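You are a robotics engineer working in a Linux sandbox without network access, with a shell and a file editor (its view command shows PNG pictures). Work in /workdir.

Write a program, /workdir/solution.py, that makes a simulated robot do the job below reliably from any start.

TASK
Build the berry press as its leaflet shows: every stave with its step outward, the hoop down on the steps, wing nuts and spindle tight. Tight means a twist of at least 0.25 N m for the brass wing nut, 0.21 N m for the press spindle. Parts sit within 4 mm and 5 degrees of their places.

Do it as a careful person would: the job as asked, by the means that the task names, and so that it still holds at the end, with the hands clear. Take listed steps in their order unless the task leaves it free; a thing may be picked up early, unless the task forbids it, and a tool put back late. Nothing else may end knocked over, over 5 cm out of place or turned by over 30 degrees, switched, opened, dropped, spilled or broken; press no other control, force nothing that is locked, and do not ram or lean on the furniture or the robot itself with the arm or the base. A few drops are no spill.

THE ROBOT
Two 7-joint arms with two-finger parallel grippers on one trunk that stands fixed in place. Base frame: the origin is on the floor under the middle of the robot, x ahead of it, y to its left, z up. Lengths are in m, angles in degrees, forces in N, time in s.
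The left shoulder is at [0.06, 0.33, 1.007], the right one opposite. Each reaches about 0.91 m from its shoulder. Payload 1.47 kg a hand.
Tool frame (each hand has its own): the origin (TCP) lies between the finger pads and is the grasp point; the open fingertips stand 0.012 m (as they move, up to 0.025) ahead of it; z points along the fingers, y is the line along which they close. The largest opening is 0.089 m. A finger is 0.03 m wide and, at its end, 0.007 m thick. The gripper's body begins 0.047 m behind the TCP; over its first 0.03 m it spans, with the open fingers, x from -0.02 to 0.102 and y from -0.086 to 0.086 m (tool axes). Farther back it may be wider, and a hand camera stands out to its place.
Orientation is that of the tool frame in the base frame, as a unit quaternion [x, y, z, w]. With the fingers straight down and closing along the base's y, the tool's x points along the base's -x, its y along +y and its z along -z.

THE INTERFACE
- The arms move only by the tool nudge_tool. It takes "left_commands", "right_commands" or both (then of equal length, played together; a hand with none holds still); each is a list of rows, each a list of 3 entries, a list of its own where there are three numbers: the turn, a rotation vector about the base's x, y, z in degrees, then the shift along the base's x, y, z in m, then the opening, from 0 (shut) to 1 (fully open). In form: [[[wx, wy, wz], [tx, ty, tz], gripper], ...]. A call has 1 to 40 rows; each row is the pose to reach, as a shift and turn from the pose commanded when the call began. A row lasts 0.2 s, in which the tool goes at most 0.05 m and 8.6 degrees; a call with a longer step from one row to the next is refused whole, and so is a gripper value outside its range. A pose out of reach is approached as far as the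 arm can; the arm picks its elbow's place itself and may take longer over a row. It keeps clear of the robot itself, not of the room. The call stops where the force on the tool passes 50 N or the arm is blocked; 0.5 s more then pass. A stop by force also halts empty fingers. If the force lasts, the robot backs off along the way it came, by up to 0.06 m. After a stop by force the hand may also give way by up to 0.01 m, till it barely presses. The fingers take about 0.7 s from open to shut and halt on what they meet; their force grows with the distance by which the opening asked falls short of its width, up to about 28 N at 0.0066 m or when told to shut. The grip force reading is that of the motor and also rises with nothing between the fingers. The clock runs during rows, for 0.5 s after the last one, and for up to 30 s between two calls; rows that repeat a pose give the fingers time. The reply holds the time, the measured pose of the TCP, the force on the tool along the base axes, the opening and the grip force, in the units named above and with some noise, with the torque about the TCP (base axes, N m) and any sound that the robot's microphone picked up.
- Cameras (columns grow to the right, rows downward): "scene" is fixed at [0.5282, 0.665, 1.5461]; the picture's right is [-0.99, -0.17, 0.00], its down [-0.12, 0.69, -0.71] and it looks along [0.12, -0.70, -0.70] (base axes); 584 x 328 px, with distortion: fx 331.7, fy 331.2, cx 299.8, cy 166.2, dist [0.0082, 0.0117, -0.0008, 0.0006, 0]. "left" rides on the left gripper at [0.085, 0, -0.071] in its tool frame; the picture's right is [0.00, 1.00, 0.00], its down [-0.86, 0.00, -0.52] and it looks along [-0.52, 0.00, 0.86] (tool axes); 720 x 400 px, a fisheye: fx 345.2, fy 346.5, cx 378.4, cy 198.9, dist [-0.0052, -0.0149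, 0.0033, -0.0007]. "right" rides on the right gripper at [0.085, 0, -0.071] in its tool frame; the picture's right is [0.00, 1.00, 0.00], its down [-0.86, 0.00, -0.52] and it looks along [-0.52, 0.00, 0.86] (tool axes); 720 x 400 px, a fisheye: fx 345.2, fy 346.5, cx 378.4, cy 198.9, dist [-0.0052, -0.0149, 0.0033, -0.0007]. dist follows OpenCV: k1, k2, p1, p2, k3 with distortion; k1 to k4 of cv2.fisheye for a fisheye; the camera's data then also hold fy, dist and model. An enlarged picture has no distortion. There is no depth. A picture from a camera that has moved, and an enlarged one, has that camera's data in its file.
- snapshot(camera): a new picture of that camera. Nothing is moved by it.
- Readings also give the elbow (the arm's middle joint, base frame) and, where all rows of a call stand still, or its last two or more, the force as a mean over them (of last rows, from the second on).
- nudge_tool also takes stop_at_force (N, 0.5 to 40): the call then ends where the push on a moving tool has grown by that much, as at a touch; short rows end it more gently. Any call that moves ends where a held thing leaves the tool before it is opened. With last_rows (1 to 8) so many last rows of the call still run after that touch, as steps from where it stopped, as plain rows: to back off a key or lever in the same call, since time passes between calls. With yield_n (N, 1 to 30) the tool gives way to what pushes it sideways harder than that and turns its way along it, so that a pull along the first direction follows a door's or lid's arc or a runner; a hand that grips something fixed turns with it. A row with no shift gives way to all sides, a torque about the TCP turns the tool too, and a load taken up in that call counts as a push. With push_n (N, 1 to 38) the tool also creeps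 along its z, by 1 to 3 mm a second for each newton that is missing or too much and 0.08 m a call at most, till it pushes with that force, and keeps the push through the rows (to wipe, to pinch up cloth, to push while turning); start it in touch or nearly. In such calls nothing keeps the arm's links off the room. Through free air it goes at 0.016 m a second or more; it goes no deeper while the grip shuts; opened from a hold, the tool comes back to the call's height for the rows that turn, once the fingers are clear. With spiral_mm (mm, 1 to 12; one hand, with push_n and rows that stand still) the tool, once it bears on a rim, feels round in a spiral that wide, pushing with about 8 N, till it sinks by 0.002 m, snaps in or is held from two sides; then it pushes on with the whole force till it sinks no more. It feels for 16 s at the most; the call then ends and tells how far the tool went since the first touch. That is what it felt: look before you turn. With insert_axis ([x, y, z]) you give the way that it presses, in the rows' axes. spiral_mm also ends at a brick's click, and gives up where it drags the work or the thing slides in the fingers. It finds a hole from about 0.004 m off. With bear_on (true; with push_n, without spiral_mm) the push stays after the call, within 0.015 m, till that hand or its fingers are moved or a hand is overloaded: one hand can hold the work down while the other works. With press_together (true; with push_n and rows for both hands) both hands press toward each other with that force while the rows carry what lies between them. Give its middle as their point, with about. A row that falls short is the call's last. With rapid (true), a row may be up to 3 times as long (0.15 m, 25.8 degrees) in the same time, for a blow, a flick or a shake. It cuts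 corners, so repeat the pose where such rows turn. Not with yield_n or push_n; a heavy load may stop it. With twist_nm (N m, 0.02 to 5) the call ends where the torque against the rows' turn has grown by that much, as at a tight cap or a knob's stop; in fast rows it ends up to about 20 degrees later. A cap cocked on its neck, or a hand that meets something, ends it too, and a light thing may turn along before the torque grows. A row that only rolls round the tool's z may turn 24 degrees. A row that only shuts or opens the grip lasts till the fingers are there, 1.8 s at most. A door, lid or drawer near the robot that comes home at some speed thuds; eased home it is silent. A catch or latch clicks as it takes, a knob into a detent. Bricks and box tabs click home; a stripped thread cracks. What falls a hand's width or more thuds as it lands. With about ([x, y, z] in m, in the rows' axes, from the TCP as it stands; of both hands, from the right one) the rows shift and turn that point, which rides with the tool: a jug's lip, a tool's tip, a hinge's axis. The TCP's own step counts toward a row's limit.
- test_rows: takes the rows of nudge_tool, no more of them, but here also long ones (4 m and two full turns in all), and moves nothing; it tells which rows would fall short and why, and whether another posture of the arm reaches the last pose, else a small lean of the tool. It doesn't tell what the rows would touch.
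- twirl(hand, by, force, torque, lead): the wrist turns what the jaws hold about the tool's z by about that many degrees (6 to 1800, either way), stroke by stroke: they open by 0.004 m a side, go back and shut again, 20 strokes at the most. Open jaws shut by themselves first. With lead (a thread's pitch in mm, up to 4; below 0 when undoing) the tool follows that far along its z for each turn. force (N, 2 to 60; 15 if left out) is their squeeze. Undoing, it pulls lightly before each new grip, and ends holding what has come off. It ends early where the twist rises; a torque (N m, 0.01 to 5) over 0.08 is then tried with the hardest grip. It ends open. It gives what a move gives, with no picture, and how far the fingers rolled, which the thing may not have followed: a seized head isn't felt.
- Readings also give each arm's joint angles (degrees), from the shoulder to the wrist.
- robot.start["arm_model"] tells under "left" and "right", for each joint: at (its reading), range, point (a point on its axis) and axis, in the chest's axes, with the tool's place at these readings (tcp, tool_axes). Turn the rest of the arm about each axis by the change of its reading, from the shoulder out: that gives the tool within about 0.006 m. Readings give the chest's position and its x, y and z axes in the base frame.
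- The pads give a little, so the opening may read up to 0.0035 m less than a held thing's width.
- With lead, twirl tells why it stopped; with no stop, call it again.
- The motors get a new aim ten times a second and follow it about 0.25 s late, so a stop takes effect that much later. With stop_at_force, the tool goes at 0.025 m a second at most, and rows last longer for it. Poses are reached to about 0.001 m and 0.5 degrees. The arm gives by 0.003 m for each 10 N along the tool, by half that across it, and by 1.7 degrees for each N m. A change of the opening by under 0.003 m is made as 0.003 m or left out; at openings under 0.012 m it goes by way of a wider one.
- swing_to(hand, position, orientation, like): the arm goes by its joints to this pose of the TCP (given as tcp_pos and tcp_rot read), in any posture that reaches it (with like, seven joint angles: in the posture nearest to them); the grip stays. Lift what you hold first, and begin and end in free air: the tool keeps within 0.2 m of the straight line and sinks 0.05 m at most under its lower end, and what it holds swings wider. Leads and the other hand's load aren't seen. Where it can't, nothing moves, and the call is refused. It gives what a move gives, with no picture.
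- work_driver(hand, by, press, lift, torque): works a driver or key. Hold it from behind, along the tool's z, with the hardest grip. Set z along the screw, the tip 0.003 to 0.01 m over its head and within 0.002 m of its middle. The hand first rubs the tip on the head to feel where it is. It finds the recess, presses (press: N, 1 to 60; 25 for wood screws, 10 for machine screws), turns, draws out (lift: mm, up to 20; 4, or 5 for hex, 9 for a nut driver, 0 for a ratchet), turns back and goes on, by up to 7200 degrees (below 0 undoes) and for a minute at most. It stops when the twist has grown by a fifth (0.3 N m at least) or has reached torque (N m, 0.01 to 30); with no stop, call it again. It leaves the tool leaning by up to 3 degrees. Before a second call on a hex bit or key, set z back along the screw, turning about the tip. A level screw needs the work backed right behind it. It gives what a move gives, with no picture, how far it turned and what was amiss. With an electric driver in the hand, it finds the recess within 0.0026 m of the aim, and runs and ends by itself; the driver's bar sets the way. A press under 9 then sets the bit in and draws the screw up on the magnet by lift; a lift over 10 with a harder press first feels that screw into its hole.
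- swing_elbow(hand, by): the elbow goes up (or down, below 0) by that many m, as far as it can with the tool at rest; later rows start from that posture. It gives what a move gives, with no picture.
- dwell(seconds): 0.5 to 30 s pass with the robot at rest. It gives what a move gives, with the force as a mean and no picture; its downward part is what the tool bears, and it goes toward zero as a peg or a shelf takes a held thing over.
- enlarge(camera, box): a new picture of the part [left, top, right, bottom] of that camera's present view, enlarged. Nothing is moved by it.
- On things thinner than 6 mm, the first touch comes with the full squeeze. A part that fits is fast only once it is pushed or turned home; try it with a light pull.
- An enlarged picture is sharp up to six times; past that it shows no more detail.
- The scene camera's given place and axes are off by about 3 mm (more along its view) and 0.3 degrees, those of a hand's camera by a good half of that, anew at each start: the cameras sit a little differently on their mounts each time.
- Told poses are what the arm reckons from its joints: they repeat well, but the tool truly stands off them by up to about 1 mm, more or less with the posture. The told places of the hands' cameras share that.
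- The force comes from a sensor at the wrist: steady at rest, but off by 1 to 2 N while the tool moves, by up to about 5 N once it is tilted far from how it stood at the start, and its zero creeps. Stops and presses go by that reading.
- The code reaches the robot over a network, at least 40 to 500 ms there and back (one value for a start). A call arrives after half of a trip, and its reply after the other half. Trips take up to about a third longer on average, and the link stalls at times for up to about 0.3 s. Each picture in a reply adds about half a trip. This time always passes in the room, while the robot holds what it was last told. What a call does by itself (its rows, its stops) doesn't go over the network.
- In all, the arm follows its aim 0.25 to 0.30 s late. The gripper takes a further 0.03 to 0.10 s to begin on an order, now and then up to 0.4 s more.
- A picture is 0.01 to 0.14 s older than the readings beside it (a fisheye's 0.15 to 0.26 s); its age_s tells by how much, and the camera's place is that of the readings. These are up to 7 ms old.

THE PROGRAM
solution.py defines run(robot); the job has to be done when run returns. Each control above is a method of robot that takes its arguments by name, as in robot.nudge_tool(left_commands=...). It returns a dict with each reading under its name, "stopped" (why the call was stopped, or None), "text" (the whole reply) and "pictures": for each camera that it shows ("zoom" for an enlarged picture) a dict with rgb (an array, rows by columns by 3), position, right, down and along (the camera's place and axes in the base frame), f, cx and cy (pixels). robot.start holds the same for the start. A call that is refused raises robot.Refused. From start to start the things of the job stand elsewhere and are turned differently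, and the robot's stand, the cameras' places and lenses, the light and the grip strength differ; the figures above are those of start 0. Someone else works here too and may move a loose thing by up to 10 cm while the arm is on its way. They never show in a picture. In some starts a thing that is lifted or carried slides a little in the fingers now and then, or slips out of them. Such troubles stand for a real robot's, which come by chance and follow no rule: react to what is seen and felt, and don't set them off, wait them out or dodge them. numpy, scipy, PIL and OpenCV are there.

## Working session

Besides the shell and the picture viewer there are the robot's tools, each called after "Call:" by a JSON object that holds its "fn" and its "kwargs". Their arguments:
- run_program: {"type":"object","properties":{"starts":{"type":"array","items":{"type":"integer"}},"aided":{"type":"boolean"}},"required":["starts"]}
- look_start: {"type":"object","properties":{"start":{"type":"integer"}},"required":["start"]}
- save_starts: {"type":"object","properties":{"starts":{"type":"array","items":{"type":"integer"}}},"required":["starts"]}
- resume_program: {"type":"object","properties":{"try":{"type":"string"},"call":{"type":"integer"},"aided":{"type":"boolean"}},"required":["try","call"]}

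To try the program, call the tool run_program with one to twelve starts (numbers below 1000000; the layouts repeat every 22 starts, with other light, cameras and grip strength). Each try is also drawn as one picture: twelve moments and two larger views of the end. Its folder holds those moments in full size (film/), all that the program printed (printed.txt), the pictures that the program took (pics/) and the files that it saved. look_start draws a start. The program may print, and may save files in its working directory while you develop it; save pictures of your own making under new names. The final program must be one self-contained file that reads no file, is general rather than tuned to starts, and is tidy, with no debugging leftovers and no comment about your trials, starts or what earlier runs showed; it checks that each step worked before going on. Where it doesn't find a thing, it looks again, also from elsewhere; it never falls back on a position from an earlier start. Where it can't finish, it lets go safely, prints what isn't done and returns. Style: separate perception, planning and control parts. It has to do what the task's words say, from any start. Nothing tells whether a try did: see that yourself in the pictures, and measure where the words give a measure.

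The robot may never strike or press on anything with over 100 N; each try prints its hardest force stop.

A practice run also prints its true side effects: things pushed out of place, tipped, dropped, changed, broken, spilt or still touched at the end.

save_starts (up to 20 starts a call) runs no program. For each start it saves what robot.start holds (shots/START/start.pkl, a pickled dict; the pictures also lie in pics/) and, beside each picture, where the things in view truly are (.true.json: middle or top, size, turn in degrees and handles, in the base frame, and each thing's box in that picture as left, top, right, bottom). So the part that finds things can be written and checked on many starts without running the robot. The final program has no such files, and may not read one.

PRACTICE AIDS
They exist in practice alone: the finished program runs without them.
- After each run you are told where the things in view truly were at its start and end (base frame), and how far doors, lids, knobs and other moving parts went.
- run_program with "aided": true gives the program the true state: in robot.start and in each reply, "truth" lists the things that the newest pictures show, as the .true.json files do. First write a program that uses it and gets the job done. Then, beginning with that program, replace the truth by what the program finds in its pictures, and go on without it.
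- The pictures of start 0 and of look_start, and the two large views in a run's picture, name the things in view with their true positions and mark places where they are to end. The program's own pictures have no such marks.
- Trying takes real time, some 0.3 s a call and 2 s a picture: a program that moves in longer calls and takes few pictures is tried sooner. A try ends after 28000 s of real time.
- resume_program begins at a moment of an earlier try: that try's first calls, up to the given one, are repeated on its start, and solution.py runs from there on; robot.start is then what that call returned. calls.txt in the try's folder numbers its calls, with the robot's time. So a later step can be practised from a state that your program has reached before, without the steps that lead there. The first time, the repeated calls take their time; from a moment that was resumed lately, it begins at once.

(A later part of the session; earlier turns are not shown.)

```bash
cd /workdir && mkdir -p tmp && cat > /tmp/m.py <<'E'
import cv2,numpy as np
ims=[cv2.imread(f'shots/{s}/pics/000_scene.png') for s in range(22)]
for i,im in enumerate(ims): cv2.putText(im,str(i),(5,25),0,1,(0,255,255),2)
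ims+= [ims[0]*0]*2
cv2.imwrite('tmp/sc0.png',np.vstack([np.hstack(ims[i:i+3]) for i in range(0,12,3)]))
cv2.imwrite('tmp/sc1.png',np.vstack([np.hstack(ims[i:i+3]) for i in range(12,24,3)]))
E
python3 /tmp/m.py
cat > solution.py <<'E'
import numpy as np
def run(robot):
    for box in ([85,80,235,260],[130,85,230,160],[90,140,190,215],[140,130,235,200],[110,190,210,260],[225,85,360,170],[220,140,340,230]):
        r=robot.enlarge(camera='scene',box=box)
        print(r['text'],{k:{a:(b if a!='rgb' else b.shape) for a,b in v.items()} for k,v in r['pictures'].items()})
    for box in ([200,160,360,360],[320,160,460,320]):
        r=robot.enlarge(camera='right',box=box)
        print(r['text'],{k:{a:(b if a!='rgb' else b.shape) for a,b in v.items()} for k,v in r['pictures'].items()})
    print(robot.start.get('truth'))
    print(r.get('truth'))
    print(dir(robot))
E
```

```text
(no output)
```

View /workdir/tmp/sc0.png

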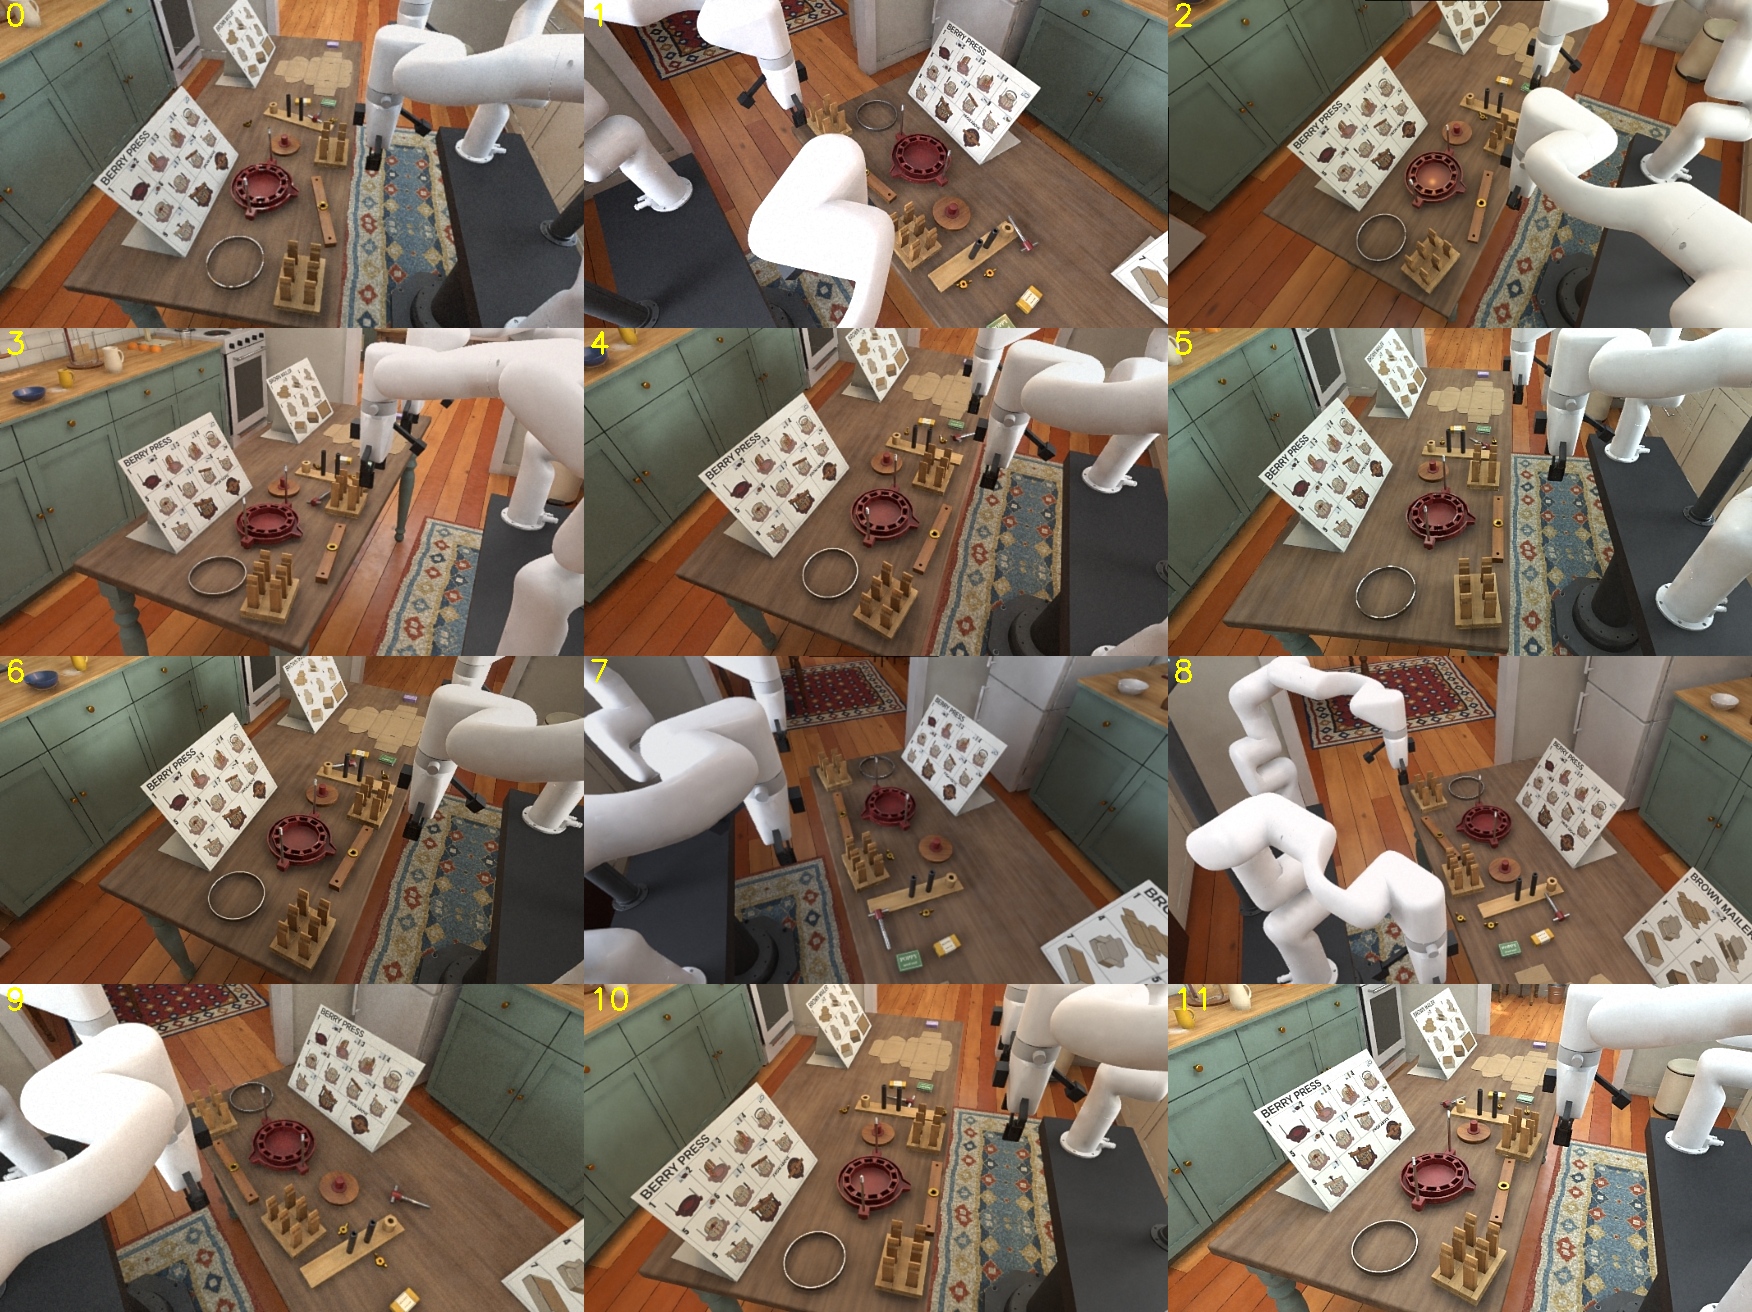

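View /workdir/tmp/sc1.png

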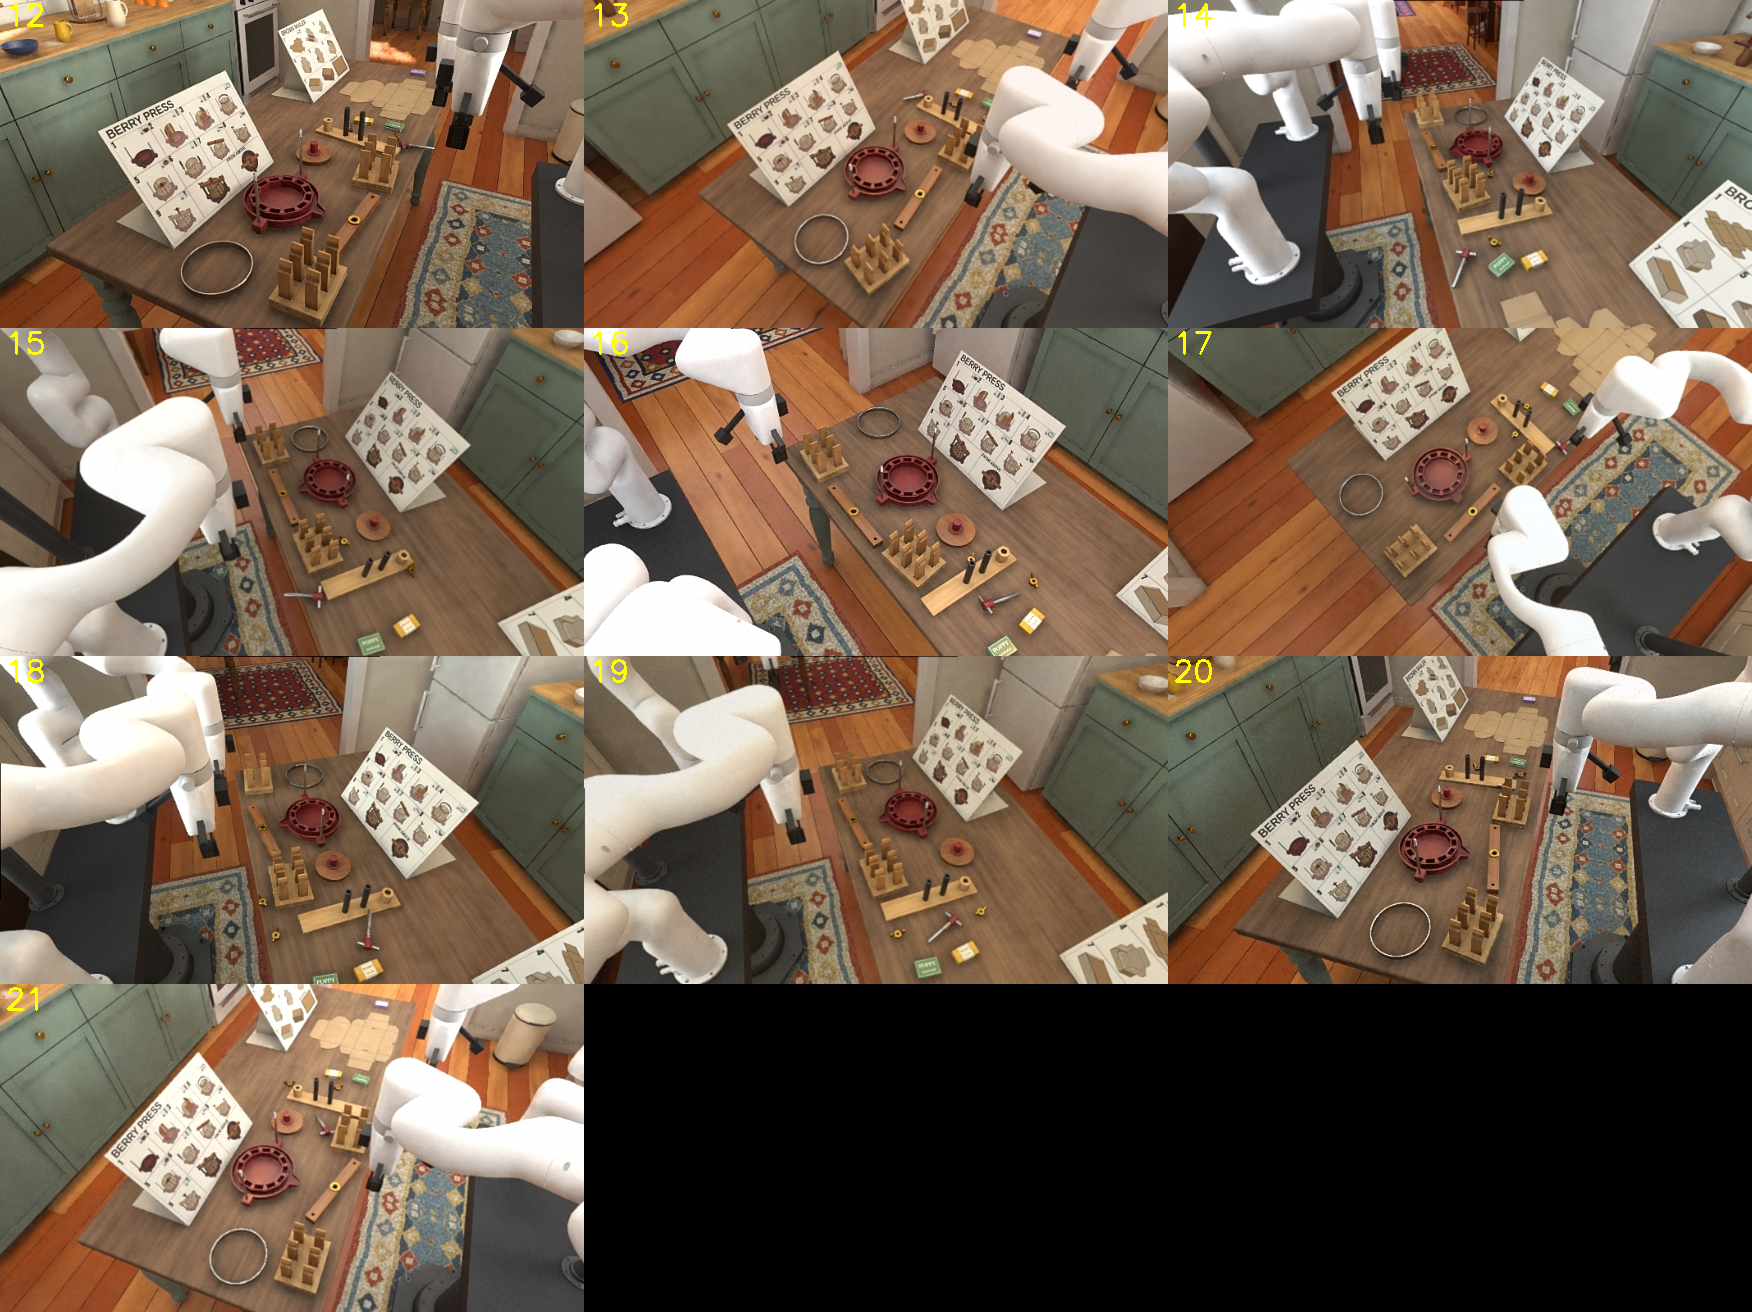

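Call:
{"fn": "run_program", "kwargs": {"starts": [0], "aided": true}}

```text
start 0: the program ran to its end; ended at 1 s after 9 calls; force stops 0; side effects: none; picture: runs/004_start0/film.png
truly, at the start (base frame, m): berry press pan middle [0.757, -0.015, 0.825], turned -93.0 degrees; oak stave middle [0.563, 0.325, 0.8], turned 1.0 degrees; oak stave middle [0.563, 0.277, 0.8], turned 1.0 degrees; oak stave middle [0.564, 0.229, 0.8], turned 1.0 degrees; oak stave middle [0.619, 0.326, 0.8], turned 1.0 degrees; oak stave middle [0.619, 0.278, 0.8], turned 1.0 degrees; oak stave middle [0.62, 0.23, 0.8], turned 1.0 degrees; oak stave middle [0.536, -0.177, 0.8], turned -180.0 degrees; oak stave middle [0.536, -0.225, 0.8], turned -180.0 degrees; oak stave middle [0.536, -0.273, 0.8], turned -180.0 degrees; oak stave middle [0.592, -0.177, 0.8], turned -180.0 degrees; oak stave middle [0.592, -0.225, 0.8], turned -180.0 degrees; oak stave middle [0.592, -0.273, 0.8], turned -180.0 degrees; steel hoop middle [0.772, 0.246, 0.748], turned -24.0 degrees; round pressing plate middle [0.739, -0.238, 0.766], turned -9.0 degrees; oak cross beam middle [0.566, 0.034, 0.754], turned -73.0 degrees
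truly, at the end (base frame, m): berry press pan middle [0.757, -0.015, 0.825], turned -93.0 degrees; oak stave middle [0.563, 0.325, 0.8], turned 1.0 degrees; oak stave middle [0.563, 0.277, 0.8], turned 1.0 degrees; oak stave middle [0.564, 0.229, 0.8], turned 1.0 degrees; oak stave middle [0.619, 0.326, 0.8], turned 1.0 degrees; oak stave middle [0.619, 0.278, 0.8], turned 1.0 degrees; oak stave middle [0.62, 0.23, 0.8], turned 1.0 degrees; oak stave middle [0.536, -0.177, 0.8], turned -180.0 degrees; oak stave middle [0.536, -0.225, 0.8], turned -180.0 degrees; oak stave middle [0.536, -0.273, 0.8], turned -180.0 degrees; oak stave middle [0.592, -0.177, 0.8], turned -180.0 degrees; oak stave middle [0.592, -0.225, 0.8], turned -180.0 degrees; oak stave middle [0.592, -0.273, 0.8], turned -180.0 degrees; steel hoop middle [0.772, 0.246, 0.748], turned -24.0 degrees; round pressing plate middle [0.739, -0.238, 0.766], turned -9.0 degrees; oak cross beam middle [0.566, 0.034, 0.754], turned -73.0 degrees
 0, 'foot_top_z': [0.748, 0.853]}, {'name': 'oak stave', 'centre': [0.563, 0.277, 0.8], 'size': [0.025, 0.014, 0.105], 'yaw': 1.0, 'tilt': 0, 'foot_top_z': [0.748, 0.853]}, {'name': 'oak stave', 'centre': [0.564, 0.229, 0.8], 'size': [0.025, 0.014, 0.105], 'yaw': 1.0, 'tilt': 0, 'foot_top_z': [0.748, 0.853]}, {'name': 'oak stave', 'centre': [0.619, 0.326, 0.8], 'size': [0.025, 0.014, 0.105], 'yaw': 1.0, 'tilt': 0, 'foot_top_z': [0.748, 0.853]}, {'name': 'oak stave', 'centre': [0.619, 0.278, 0.8], 'size': [0.025, 0.014, 0.105], 'yaw': 1.0, 'tilt': 0, 'foot_top_z': [0.748, 0.853]}, {'name': 'oak stave', 'centre': [0.62, 0.23, 0.8], 'size': [0.025, 0.014, 0.105], 'yaw': 1.0, 'tilt': 0, 'foot_top_z': [0.748, 0.853]}, {'name': 'oak stave', 'centre': [0.536, -0.177, 0.8],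 'size': [0.025, 0.014, 0.105], 'yaw': -180.0, 'tilt': 0, 'foot_top_z': [0.748, 0.853]}, {'name': 'oak stave', 'centre': [0.536, -0.225, 0.8], 'size': [0.025, 0.014, 0.105], 'yaw': -180.0, 'tilt': 0, 'foot_top_z': [0.748, 0.853]}, {'name': 'oak stave', 'centre': [0.536, -0.273, 0.8], 'size': [0.025, 0.014, 0.105], 'yaw': -180.0, 'tilt': 0, 'foot_top_z': [0.748, 0.853]}, {'name': 'oak stave', 'centre': [0.592, -0.177, 0.8], 'size': [0.025, 0.014, 0.105], 'yaw': -180.0, 'tilt': 0, 'foot_top_z': [0.748, 0.853]}, {'name': 'oak stave', 'centre': [0.592, -0.225, 0.8], 'size': [0.025, 0.014, 0.105], 'yaw': -180.0, 'tilt': 0, 'foot_top_z': [0.748, 0.853]}, {'name': 'oak stave', 'centre': [0.592, -0.273, 0.8], 'size': [0.025, 0.014, 0.105], 'yaw': -180.0, 'tilt': 0, 'foot_top_z': [0.748, 0.853]}, {'name': 'steel hoop', 'centre': [0.772, 0.246, 0.748], 'size': [0.151, 0.151, 0.016], 'yaw': -24.0, 'tilt': 0, 'foot_top_z': [0.74, 0.756]}, {'name': 'round pressing plate', 'centre': [0.739, -0.238, 0.766], 'size': [0.113, 0.113, 0.052], 'yaw': -9.0, 'tilt': 0, 'foot_top_z': [0.74, 0.792]}, {'name': 'oak cross beam', 'centre': [0.566, 0.034, 0.754], 'size': [0.256, 0.032, 0.028], 'yaw': -73.0, 'tilt': 0, 'foot_top_z': [0.74, 0.768]}]
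['Refused', '__class__', '__copy__', '__deepcopy__', '__delattr__', '__dict__', '__dir__', '__doc__', '__eq__', '__firstlineno__', '__format__', '__ge__', '__getattr__', '__getattribute__', '__getstate__', '__gt__', '__hash__', '__init__', '__init_subclass__', '__le__', '__lt__', '__module__', '__ne__', '__new__', '__reduce__', '__reduce_ex__', '__repr__', '__setattr__', '__sizeof__', '__static_attributes__', '__str__', '__subclasshook__', '__weakref__', '_answer', '_n', 'start']
```

```bash
cd /workdir && ls -R runs/004_start0 | head -60; head -c 2500 runs/004_start0/printed.txt; cat runs/004_start0/calls.txt
```

```text
runs/004_start0:
calls.txt
film
film.png
pics
printed.txt
solution.py

runs/004_start0/film:
00_0s.png
01_0s.png
02_0s.png
03_0s.png
04_0s.png
05_0s.png
06_1s.png
07_1s.png
08_1s.png
09_1s.png
10_1s.png
11_1s.png

runs/004_start0/pics:
000_left.json
000_left.png
000_right.json
000_right.png
000_scene.json
000_scene.png
001_zoom.json
001_zoom.png
002_zoom.json
002_zoom.png
003_zoom.json
003_zoom.png
004_zoom.json
004_zoom.png
005_zoom.json
005_zoom.png
006_zoom.json
006_zoom.png
007_zoom.json
007_zoom.png
008_zoom.json
008_zoom.png
009_zoom.json
009_zoom.png
1.82 times; it has an f, cx and cy of its own {'zoom': {'position': array([0.5282, 0.665 , 1.5461]), 'right': array([-0.9853, -0.1708,  0.    ]), 'down': array([-0.1197,  0.6909, -0.7129]), 'along': array([ 0.1217, -0.7025, -0.7012]), 'f': 602.6, 'cx': 541.9, 'cy': 156.6, 'age_s': 0.036, 'rgb': (327, 584, 3)}}
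4.36 times; it has an f, cx and cy of its own {'zoom': {'position': array([0.5282, 0.665 , 1.5461]), 'right': array([-0.9853, -0.1708,  0.    ]), 'down': array([-0.1197,  0.6909, -0.7129]), 'along': array([ 0.1217, -0.7025, -0.7012]), 'f': 1446.0, 'cx': 813.2, 'cy': 354.0, 'age_s': 0.036, 'rgb': (327, 584, 3)}}
4.36 times; it has an f, cx and cy of its own {'zoom': {'position': array([0.5282, 0.665 , 1.5461]), 'right': array([-0.9853, -0.1708,  0.    ]), 'down': array([-0.1197,  0.6909, -0.7129]), 'along': array([ 0.1217, -0.7025, -0.7012]), 'f': 1446.0, 'cx': 986.7, 'cy': 114.2, 'age_s': 0.026, 'rgb': (327, 584, 3)}}
4.67 times; it has an f, cx and cy of its own {'zoom': {'position': array([0.5282, 0.665 , 1.5461]), 'right': array([-0.9853, -0.1708,  0.    ]), 'down': array([-0.1197,  0.6909, -0.7129]), 'along': array([ 0.1217, -0.7025, -0.7012]), 'f': 1549.2, 'cx': 815.7, 'cy': 169.1, 'age_s': 0.026, 'rgb': (327, 584, 3)}}
4.67 times; it has an f, cx and cy of its own {'zoom': {'position': array([0.5282, 0.665 , 1.5461]), 'right': array([-0.9853, -0.1708,  0.    ]), 'down': array([-0.1197,  0.6909, -0.7129]), 'along': array([ 0.1217, -0.7025, -0.7012]), 'f': 1549.2, 'cx': 943.4, 'cy': -111.5, 'age_s': 0.05, 'rgb': (327, 584, 3)}}
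3.85 times; it has an f, cx and cy of its own {'zoom': {'position': array([0.5282, 0.665 , 1.5461]), 'right': array([-0.9853, -0.1708,  0.    ]), 'down': array([-0.1197,  0.6909, -0.7129]), 'along': array([ 0.1217, -0.7025, -0.7012]), 'f': 1276.1, 'cx': 320.1, 'cy': 312.4, 'age_s': 0.04, 'rgb': (327, 584, 3)}}
3.63 times; it has an f, cx and cy of its own {'zoom': {'position': array([0.5282, 0.665 , 1.5461]), 'right': array([-0.9853, -0.1708,  0.    ]), 'down': array([-0.1197,  0.6909, -0.7129]), 'along': array([ 0.1217, -0.7025, -0.7012]), 'f': 1204.2, 'cx': 363.9, 'cy': 95.1, 'age_s': 0.03, 'rgb': (327, 584, 3)}}
3.04 times; it has an f, cx and cy of its own {'zoom': {'position': array([ 0.3109, -0.2416,  1.1616]), 'right': array([-5.e-04,  1.e+00,  1.e-04]), 'down': array([8.563e-01, 3.000e-04, 5.166e-01]), 'along': array([ 5.166e-01,  3.000e-04, -8.563e-01]), 'f': 1048.5, 'cx': 715.7, 'cy': 130.1, 'age_s': 0.213, 'rgb'1 0.1 s enlarge
2 0.2 s enlarge
3 0.3 s enlarge
4 0.4 s enlarge
5 0.5 s enlarge
6 0.5 s enlarge
7 0.6 s enlarge
8 0.7 s enlarge
9 0.8 s enlarge
```

```bash
cd /workdir && cat > mont.py <<'E'
import cv2,sys,numpy as np
out=sys.argv[1]; cols=int(sys.argv[2]); fs=sys.argv[3:]
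import os
sc=float(os.environ.get('SC',1))
ims=[cv2.imread(f) for f in fs]
ims=[cv2.resize(i,None,fx=sc,fy=sc,interpolation=cv2.INTER_AREA) for i in ims]
H=max(i.shape[0] for i in ims);W=max(i.shape[1] for i in ims)
rows=(len(ims)+cols-1)//cols
M=np.zeros((rows*H,cols*W,3),np.uint8)
for k,(i,f) in enumerate(zip(ims,fs)):
    i=i.copy();cv2.putText(i,f.split('/')[-1][:-4],(4,14),0,.5,(0,255,255),1)
    M[k//cols*H:k//cols*H+i.shape[0],k%cols*W:k%cols*W+i.shape[1]]=i
cv2.imwrite(out,M)
E
python3 mont.py tmp/m.png 3 runs/004_start0/pics/00*_zoom.png
```

```text
(no output)
```

View /workdir/tmp/m.png

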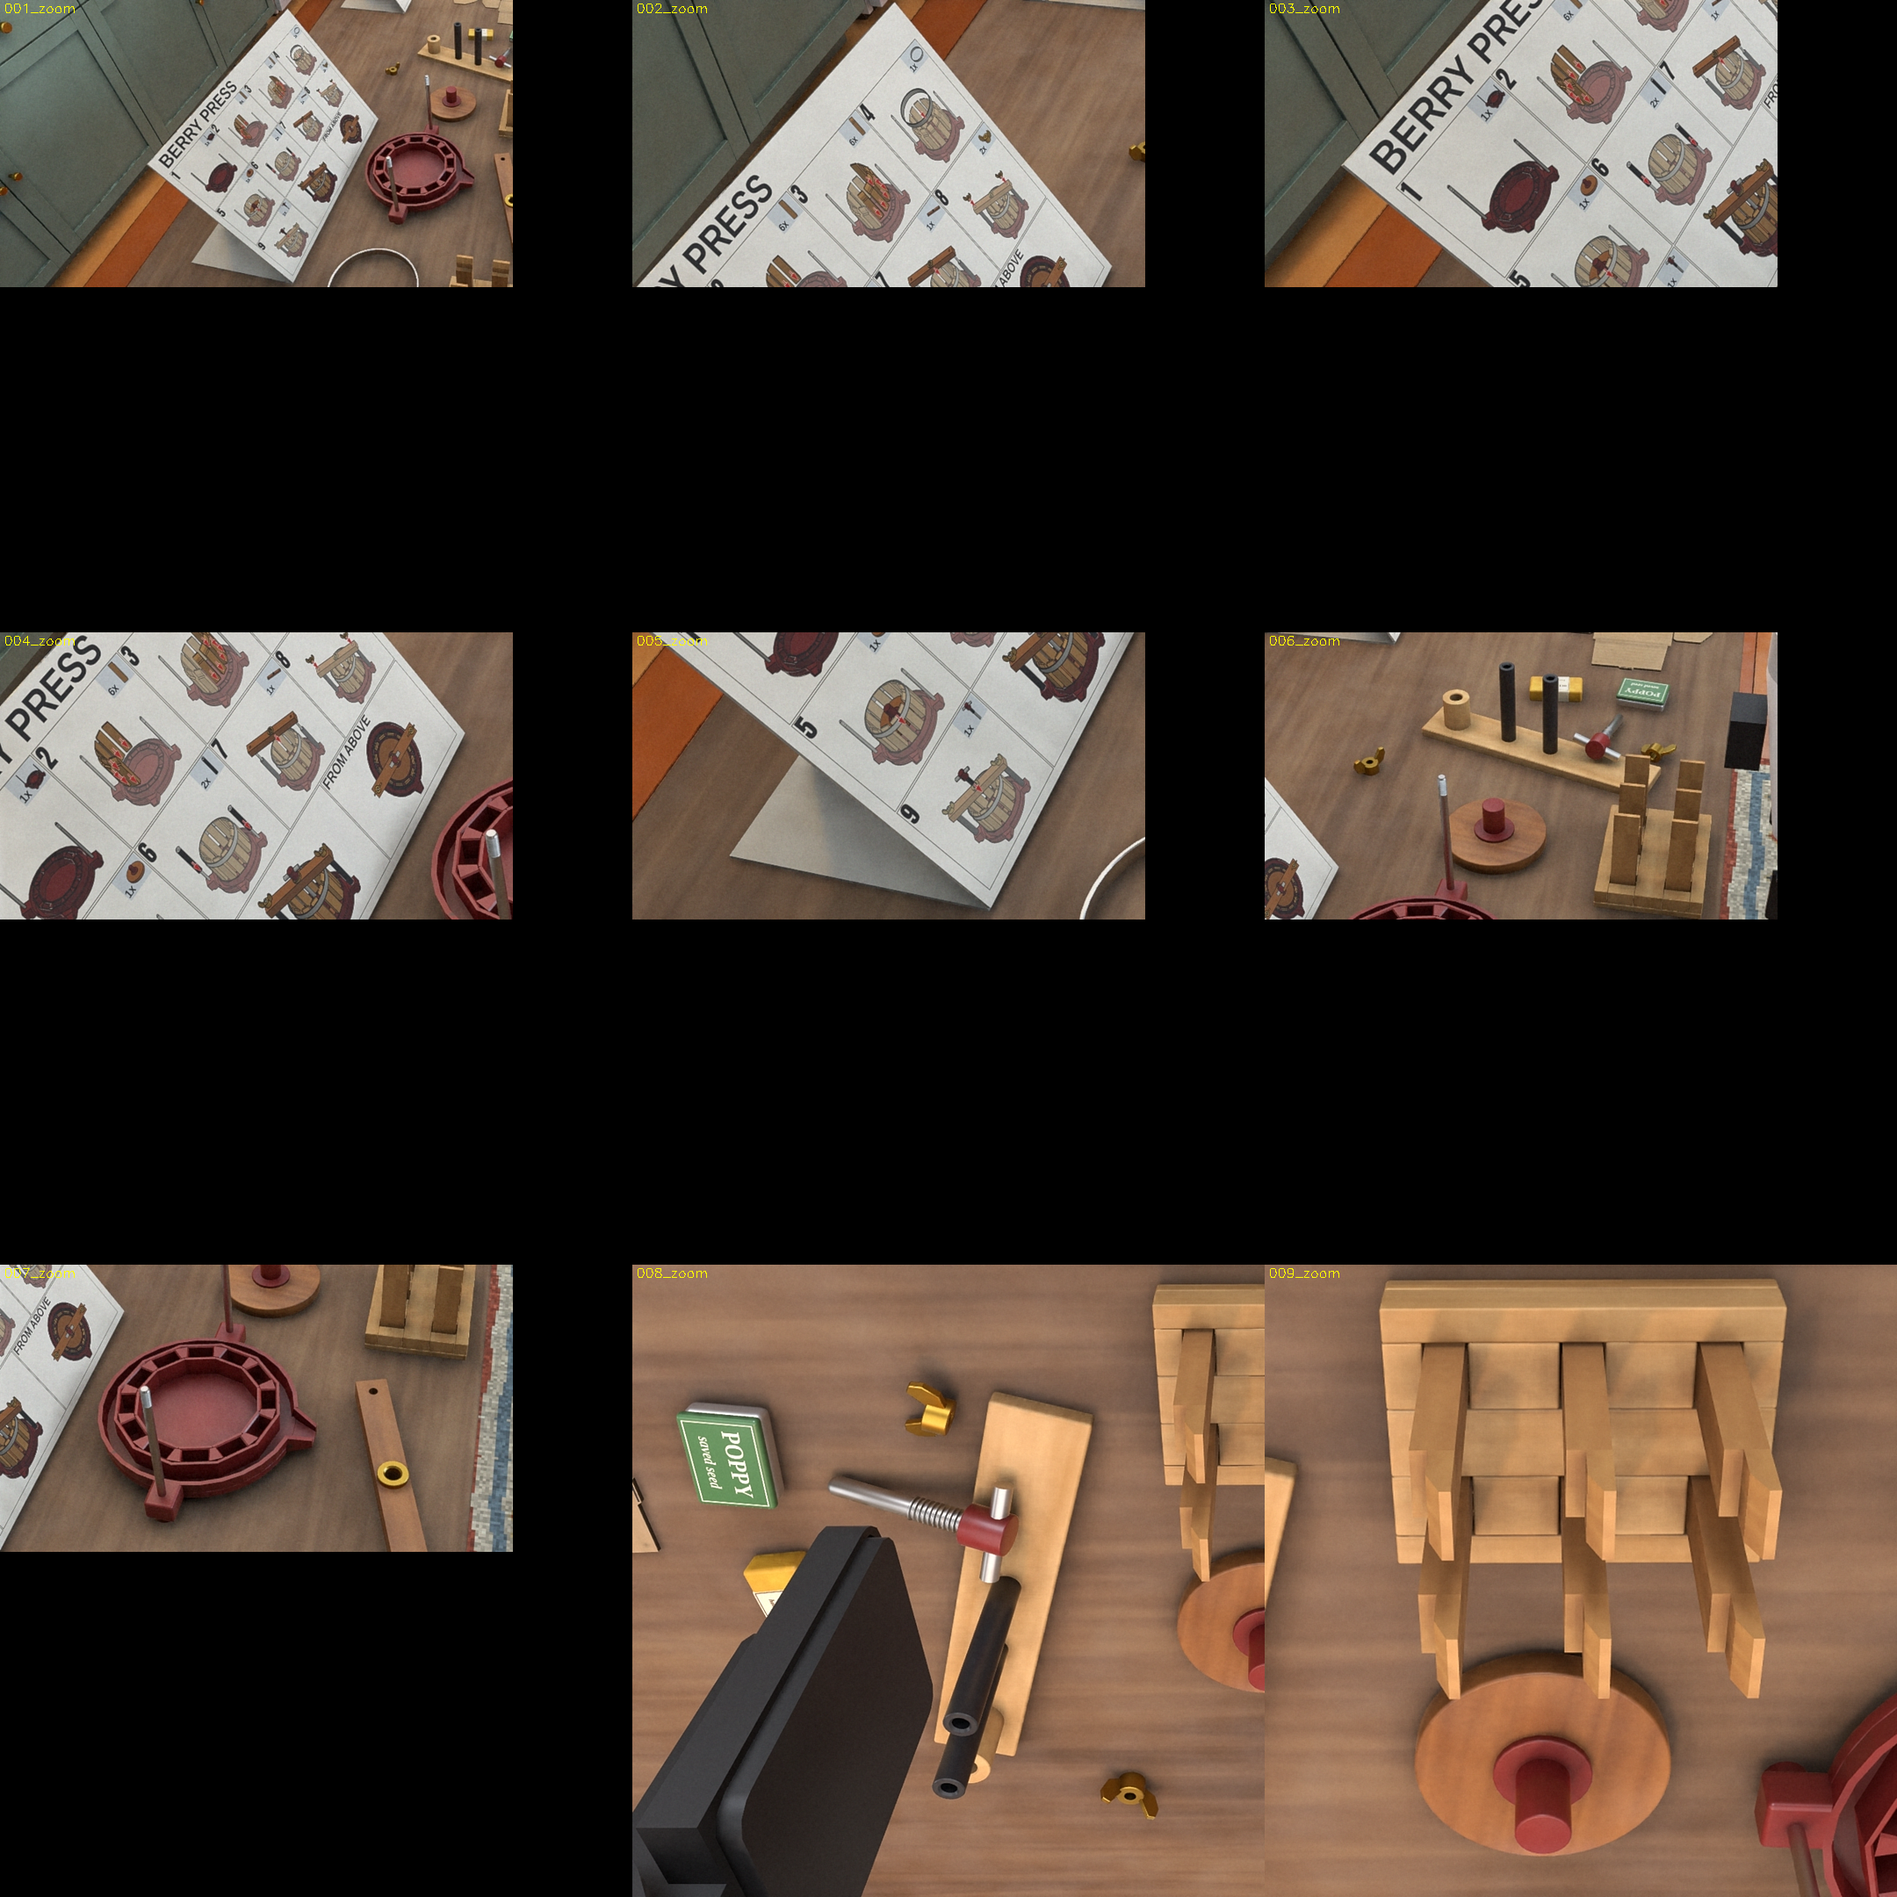

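View /workdir/runs/004_start0/film.png

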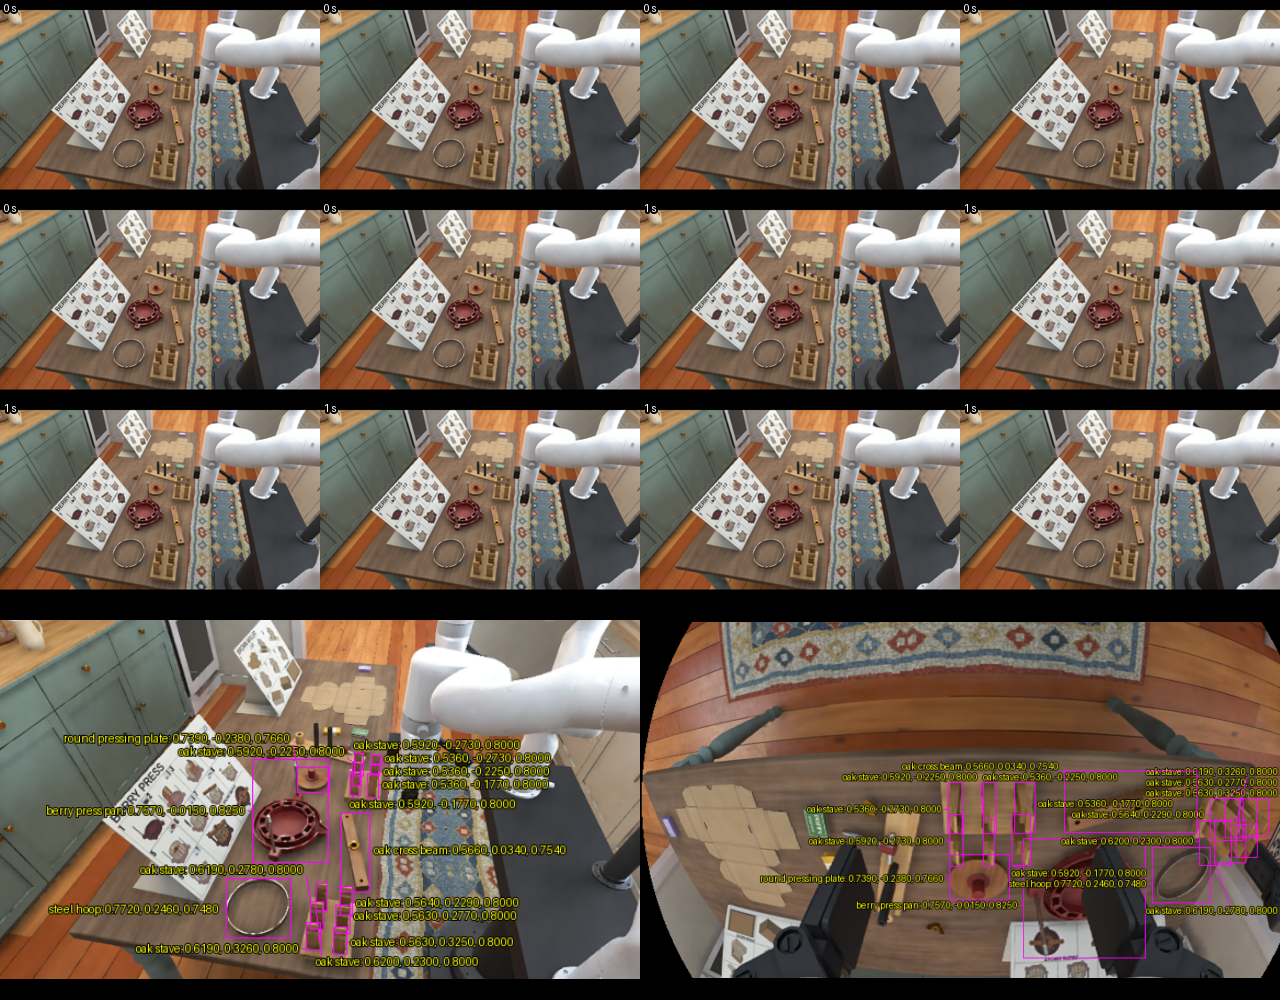

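```bash
cd /workdir && mkdir -p dev && cat > dev/base0.py <<'E'
import numpy as np, time, pickle
from scipy.spatial.transform import Rotation as Rot
DOWN=np.array([[-1.,0,0],[0,1,0],[0,0,-1]])
def rz(d): return Rot.from_euler('z',d,degrees=True).as_matrix()
def ry(d): return Rot.from_euler('y',d,degrees=True).as_matrix()
def rx(d): return Rot.from_euler('x',d,degrees=True).as_matrix()
def tool(yaw=0,tilt=0): return rz(yaw)@ry(-tilt)@DOWN
class B:
    def __init__(s,robot):
        s.r=robot; s.last=dict(robot.start); s.g={h:min(1,s.last[h+'_opening']/0.0888) for h in('left','right')}
    def call(s,name,**k):
        t=time.time(); r=getattr(s.r,name)(**k); s.last.update(r); s.dt=time.time()-t; return r
    def p(s,h): return np.array(s.last[h+'_tcp_pos'])
    def R(s,h): return Rot.from_quat(s.last[h+'_tcp_rot']).as_matrix()
    def move(s,h,p=None,R=None,g=None,step=0.04,rstep=8,hold=1,**k):
        d=np.zeros(3) if p is None else np.array(p)-s.p(h)
        w=np.zeros(3) if R is None else Rot.from_matrix(R@s.R(h).T).as_rotvec(degrees=True)
        if g is not None: s.g[h]=g
        n=int(max(1,np.ceil(np.linalg.norm(d)/step),np.ceil(np.linalg.norm(w)/rstep)))
        rows=[[list(w*i/n),list(d*i/n),s.g[h]] for i in list(range(1,n+1))+[n]*hold]
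        r=s.call('nudge_tool',**{h+'_commands':rows},**k)
        print('move',h,p,'->',s.p(h),'F',r[h+'_ft_force'],'M',r[h+'_moment'],'op',r[h+'_opening'],r[h+'_grasp_force'],'q',r[h+'_joint angles'],r['stopped'],'t',r['t'],'dt %.1f'%s.dt)
        return r
    def px(s,h,P):
        R=s.R(h); c=s.p(h)+R@[0.085,0,-0.071]
        v=np.array([[0,1,0],[-.856,0,-.517],[-.517,0,.856]])@R.T@(np.array(P)-c)
        r=np.hypot(v[0],v[1]); th=np.arctan2(r,v[2])
        return np.array([378.4,198.9])+345*th*v[:2]/r
    def zoom(s,h,P,half):
        u=s.px(h,P); u=np.clip(u,[half,half],[720-half,400-half])
        return s.call('enlarge',camera=h,box=[int(u[0]-half),int(u[1]-half),int(u[0]+half),int(u[1]+half)])
    def aim(s,h,P,dist,yaw,tilt,off=12):
        R=tool(yaw,tilt); a=np.radians(31.1-off)
        c=np.array(P)-dist*(R@[-np.sin(a),0,np.cos(a)])
        return s.move(h,c-R@[0.085,0,-0.071],R)
E
cat dev/base0.py > solution.py; cat >> solution.py <<'E'
def run(robot):
    b=B(robot)
    b.move('left',[0.4,0.35,1.08])
    r=b.move('right',[0.62,-0.05,1.08],tool(0,30))
    print(r['text'],list(r['pictures'].keys()),type(r['pictures']))
    print([t['name'] for t in r['truth']])
    r=b.call('snapshot',camera='right'); print(b.dt,[t['name'] for t in r['truth']])
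    b.call('enlarge',camera='right',box=[230,40,530,340]);print(b.dt)
    b.move('right',[0.55,-0.42,1.0],tool(0,0))
    r=b.move('right',[0.6,-0.46,0.92],tool(-90,0))
    r=b.call('snapshot',camera='right'); print(b.dt,r['truth'])
    r=b.call('test_rows',right_commands=[[[0,0,90],[0.157,0.445,0],1]]); print(r)
E
```

```text
(no output)
```

Call:
{"fn": "run_program", "kwargs": {"starts": [0], "aided": true}}

```text
start 0: the program ran to its end; ended at 11 s after 8 calls; force stops 0; side effects: none; picture: runs/005_start0/film.png
truly, at the start (base frame, m): berry press pan middle [0.757, -0.015, 0.825], turned -93.0 degrees; oak stave middle [0.563, 0.325, 0.8], turned 1.0 degrees; oak stave middle [0.563, 0.277, 0.8], turned 1.0 degrees; oak stave middle [0.564, 0.229, 0.8], turned 1.0 degrees; oak stave middle [0.619, 0.326, 0.8], turned 1.0 degrees; oak stave middle [0.619, 0.278, 0.8], turned 1.0 degrees; oak stave middle [0.62, 0.23, 0.8], turned 1.0 degrees; oak stave middle [0.536, -0.177, 0.8], turned -180.0 degrees; oak stave middle [0.536, -0.225, 0.8], turned -180.0 degrees; oak stave middle [0.536, -0.273, 0.8], turned -180.0 degrees; oak stave middle [0.592, -0.177, 0.8], turned -180.0 degrees; oak stave middle [0.592, -0.225, 0.8], turned -180.0 degrees; oak stave middle [0.592, -0.273, 0.8], turned -180.0 degrees; steel hoop middle [0.772, 0.246, 0.748], turned -24.0 degrees; round pressing plate middle [0.739, -0.238, 0.766], turned -9.0 degrees; oak cross beam middle [0.566, 0.034, 0.754], turned -73.0 degrees
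truly, at the end (base frame, m): berry press pan middle [0.757, -0.015, 0.825], turned -93.0 degrees; oak stave middle [0.563, 0.325, 0.8], turned 1.0 degrees; oak stave middle [0.563, 0.277, 0.8], turned 1.0 degrees; oak stave middle [0.564, 0.229, 0.8], turned 1.0 degrees; oak stave middle [0.619, 0.326, 0.8], turned 1.0 degrees; oak stave middle [0.619, 0.278, 0.8], turned 1.0 degrees; oak stave middle [0.62, 0.23, 0.8], turned 1.0 degrees; oak stave middle [0.536, -0.177, 0.8], turned -180.0 degrees; oak stave middle [0.536, -0.225, 0.8], turned -180.0 degrees; oak stave middle [0.536, -0.273, 0.8], turned -180.0 degrees; oak stave middle [0.592, -0.177, 0.8], turned -180.0 degrees; oak stave middle [0.592, -0.225, 0.8], turned -180.0 degrees; oak stave middle [0.592, -0.273, 0.8], turned -180.0 degrees; steel hoop middle [0.772, 0.246, 0.748], turned -24.0 degrees; round pressing plate middle [0.739, -0.238, 0.766], turned -9.0 degrees; oak cross beam middle [0.566, 0.034, 0.754], turned -73.0 degrees
nt 1 at its end (1 is at the shoulder); short by 0.108 m and 20.0 degrees; no clear posture reaches the last pose from here; it does with the tool turned by [21.0, -21.0, 0.0] degrees about the base axes)', 'truth': [{'name': 'berry press pan', 'centre': [0.757, -0.015, 0.825], 'size': [0.252, 0.217, 0.171], 'yaw': -93.0, 'tilt': 0, 'foot_top_z': [0.74, 0.911]}, {'name': 'oak stave', 'centre': [0.563, 0.325, 0.8], 'size': [0.025, 0.014, 0.105], 'yaw': 1.0, 'tilt': 0, 'foot_top_z': [0.748, 0.853]}, {'name': 'oak stave', 'centre': [0.563, 0.277, 0.8], 'size': [0.025, 0.014, 0.105], 'yaw': 1.0, 'tilt': 0, 'foot_top_z': [0.748, 0.853]}, {'name': 'oak stave', 'centre': [0.564, 0.229, 0.8], 'size': [0.025, 0.014, 0.105], 'yaw': 1.0, 'tilt': 0, 'foot_top_z': [0.748, 0.853]},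 {'name': 'oak stave', 'centre': [0.619, 0.326, 0.8], 'size': [0.025, 0.014, 0.105], 'yaw': 1.0, 'tilt': 0, 'foot_top_z': [0.748, 0.853]}, {'name': 'oak stave', 'centre': [0.619, 0.278, 0.8], 'size': [0.025, 0.014, 0.105], 'yaw': 1.0, 'tilt': 0, 'foot_top_z': [0.748, 0.853]}, {'name': 'oak stave', 'centre': [0.62, 0.23, 0.8], 'size': [0.025, 0.014, 0.105], 'yaw': 1.0, 'tilt': 0, 'foot_top_z': [0.748, 0.853]}, {'name': 'oak stave', 'centre': [0.536, -0.177, 0.8], 'size': [0.025, 0.014, 0.105], 'yaw': -180.0, 'tilt': 0, 'foot_top_z': [0.748, 0.853]}, {'name': 'oak stave', 'centre': [0.536, -0.225, 0.8], 'size': [0.025, 0.014, 0.105], 'yaw': -180.0, 'tilt': 0, 'foot_top_z': [0.748, 0.853]}, {'name': 'oak stave', 'centre': [0.536, -0.273, 0.8], 'size': [0.025, 0.014, 0.105], 'yaw': -180.0, 'tilt': 0, 'foot_top_z': [0.748, 0.853]}, {'name': 'oak stave', 'centre': [0.592, -0.177, 0.8], 'size': [0.025, 0.014, 0.105], 'yaw': -180.0, 'tilt': 0, 'foot_top_z': [0.748, 0.853]}, {'name': 'oak stave', 'centre': [0.592, -0.225, 0.8], 'size': [0.025, 0.014, 0.105], 'yaw': -180.0, 'tilt': 0, 'foot_top_z': [0.748, 0.853]}, {'name': 'oak stave', 'centre': [0.592, -0.273, 0.8], 'size': [0.025, 0.014, 0.105], 'yaw': -180.0, 'tilt': 0, 'foot_top_z': [0.748, 0.853]}, {'name': 'steel hoop', 'centre': [0.772, 0.246, 0.748], 'size': [0.151, 0.151, 0.016], 'yaw': -24.0, 'tilt': 0, 'foot_top_z': [0.74, 0.756]}, {'name': 'round pressing plate', 'centre': [0.739, -0.238, 0.766], 'size': [0.113, 0.113, 0.052], 'yaw': -9.0, 'tilt': 0, 'foot_top_z': [0.74, 0.792]}, {'name': 'oak cross beam', 'centre': [0.566, 0.034, 0.754], 'size': [0.256, 0.032, 0.028], 'yaw': -73.0, 'tilt': 0, 'foot_top_z': [0.74, 0.768]}], 'pictures': {}}
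```

```bash
cd /workdir && cut -c1-420 runs/005_start0/printed.txt; ls runs/005_start0/pics
```

```text
move left [0.4, 0.35, 1.08] -> [0.4004 0.3501 1.0799] F [0.2, 0.0, 0.0] M [0.0, 0.03, 0.0] op 0.0888 0.0 q [18.5, -28.2, -16.7, 123.7, -7.7, 83.4, -175.4] None t 2.4 dt 1.2
move right [0.62, -0.05, 1.08] -> [ 0.6195 -0.0497  1.0798] F [0.1, 0.5, 0.0] M [-0.04, 0.01, -0.02] op 0.0888 0.0 q [83.7, 16.6, -60.0, 97.7, 0.5, 46.8, -152.1] None t 4.8 dt 1.2
t: 4.8
left_tcp_pos: [0.4003, 0.3503, 1.0799]
left_tcp_rot: [0.0, 1.0, 0.0, 0.0]
left_ft_force: [0.0, -0.1, 0.3]
left_moment: [0.03, 0.01, -0.01]
left_opening: 0.0888
left_grasp_force: 0.1
left_joint angles: [18.5, -28.2, -16.6, 123.7, -7.8, 83.5, -175.3]
left_elbow: [-0.0239, 0.3739, 1.289]
right_tcp_pos: [0.6195, -0.0497, 1.0798]
right_tcp_rot: [0.0, 0.966, -0.001, 0.26]
right_ft_force: [0.1, 0.5, 0.0]
right_moment: [-0.04, 0.01, -0.02]
right_opening: 0.0888
right_grasp_force: 0.0
right_joint angles: [83.7, 16.6, -60.0, 97.7, 0.5, 46.8, -152.1]
right_elbow: [0.117, -0.227, 1.2801]
right joints allow a turn about the tool's z of: [360.0, -30.0]
chest position: [-0.0001, 0.0001, 1.0071]
chest axes: [[1.0, 0.0001, 0.0], [-0.0001, 1.0, 0.0], [0.0, 0.0, 1.0]] [] <class 'dict'>
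['berry press pan', 'oak stave', 'oak stave', 'oak stave', 'oak stave', 'oak stave', 'oak stave', 'oak stave', 'oak stave', 'oak stave', 'oak stave', 'oak stave', 'oak stave', 'steel hoop', 'round pressing plate', 'oak cross beam']
1.0246477127075195 ['berry press pan', 'oak stave', 'oak stave', 'oak stave', 'oak stave', 'oak stave', 'oak stave', 'oak stave', 'oak stave', 'oak stave', 'oak stave', 'oak stave', 'oak stave', 'steel hoop', 'round pressing plate', 'oak cross beam']
0.8362064361572266
move right [0.55, -0.42, 1.0] -> [ 0.5506 -0.4209  1.0001] F [0.0, 0.3, 0.1] M [-0.02, 0.0, 0.01] op 0.0888 0.0 q [96.5, -26.1, -94.2, 104.6, -26.7, 75.4, -170.7] None t 8.0 dt 1.5
move right [0.6, -0.46, 0.92] -> [ 0.5996 -0.4593  0.9195] F [0.0, -0.1, 0.2] M [0.02, -0.01, 0.02] op 0.0888 0.0 q [120.1, -29.6, -124.0, 99.7, -26.8, 65.4, -85.6] None t 11.2 dt 1.7
0.774817705154419 [{'name': 'berry press pan', 'centre': [0.757, -0.015, 0.825], 'size': [0.252, 0.217, 0.171], 'yaw': -93.0, 'tilt': 0, 'foot_top_z': [0.74, 0.911]}, {'name': 'oak stave', 'centre': [0.563, 0.325, 0.8], 'size': [0.025, 0.014, 0.105], 'yaw': 1.0, 'tilt': 0, 'foot_top_z': [0.748, 0.853]}, {'name': 'oak stave', 'centre': [0.563, 0.277, 0.8], 'size': [0.025, 0.014, 0.105], 'yaw': 1.0, 'tilt': 0, 'foot_to
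{'stopped': None, 'text': 'right hand would fall short: row 1 (row 1: joint 1 at its end (1 is at the shoulder); short by 0.108 m and 20.0 degrees; no clear posture reaches the last pose from here; it does with the tool turned by [21.0, -21.0, 0.0] degrees about the base axes)', 'right hand would fall short': 'row 1 (row 1: joint 1 at its end (1 is at the shoulder); short by 0.108 m and 20.0 degrees; no clear posture
000_left.json
000_left.png
000_right.json
000_right.png
000_scene.json
000_scene.png
003_right.json
003_right.png
004_zoom.json
004_zoom.png
008_right.json
008_right.png
```

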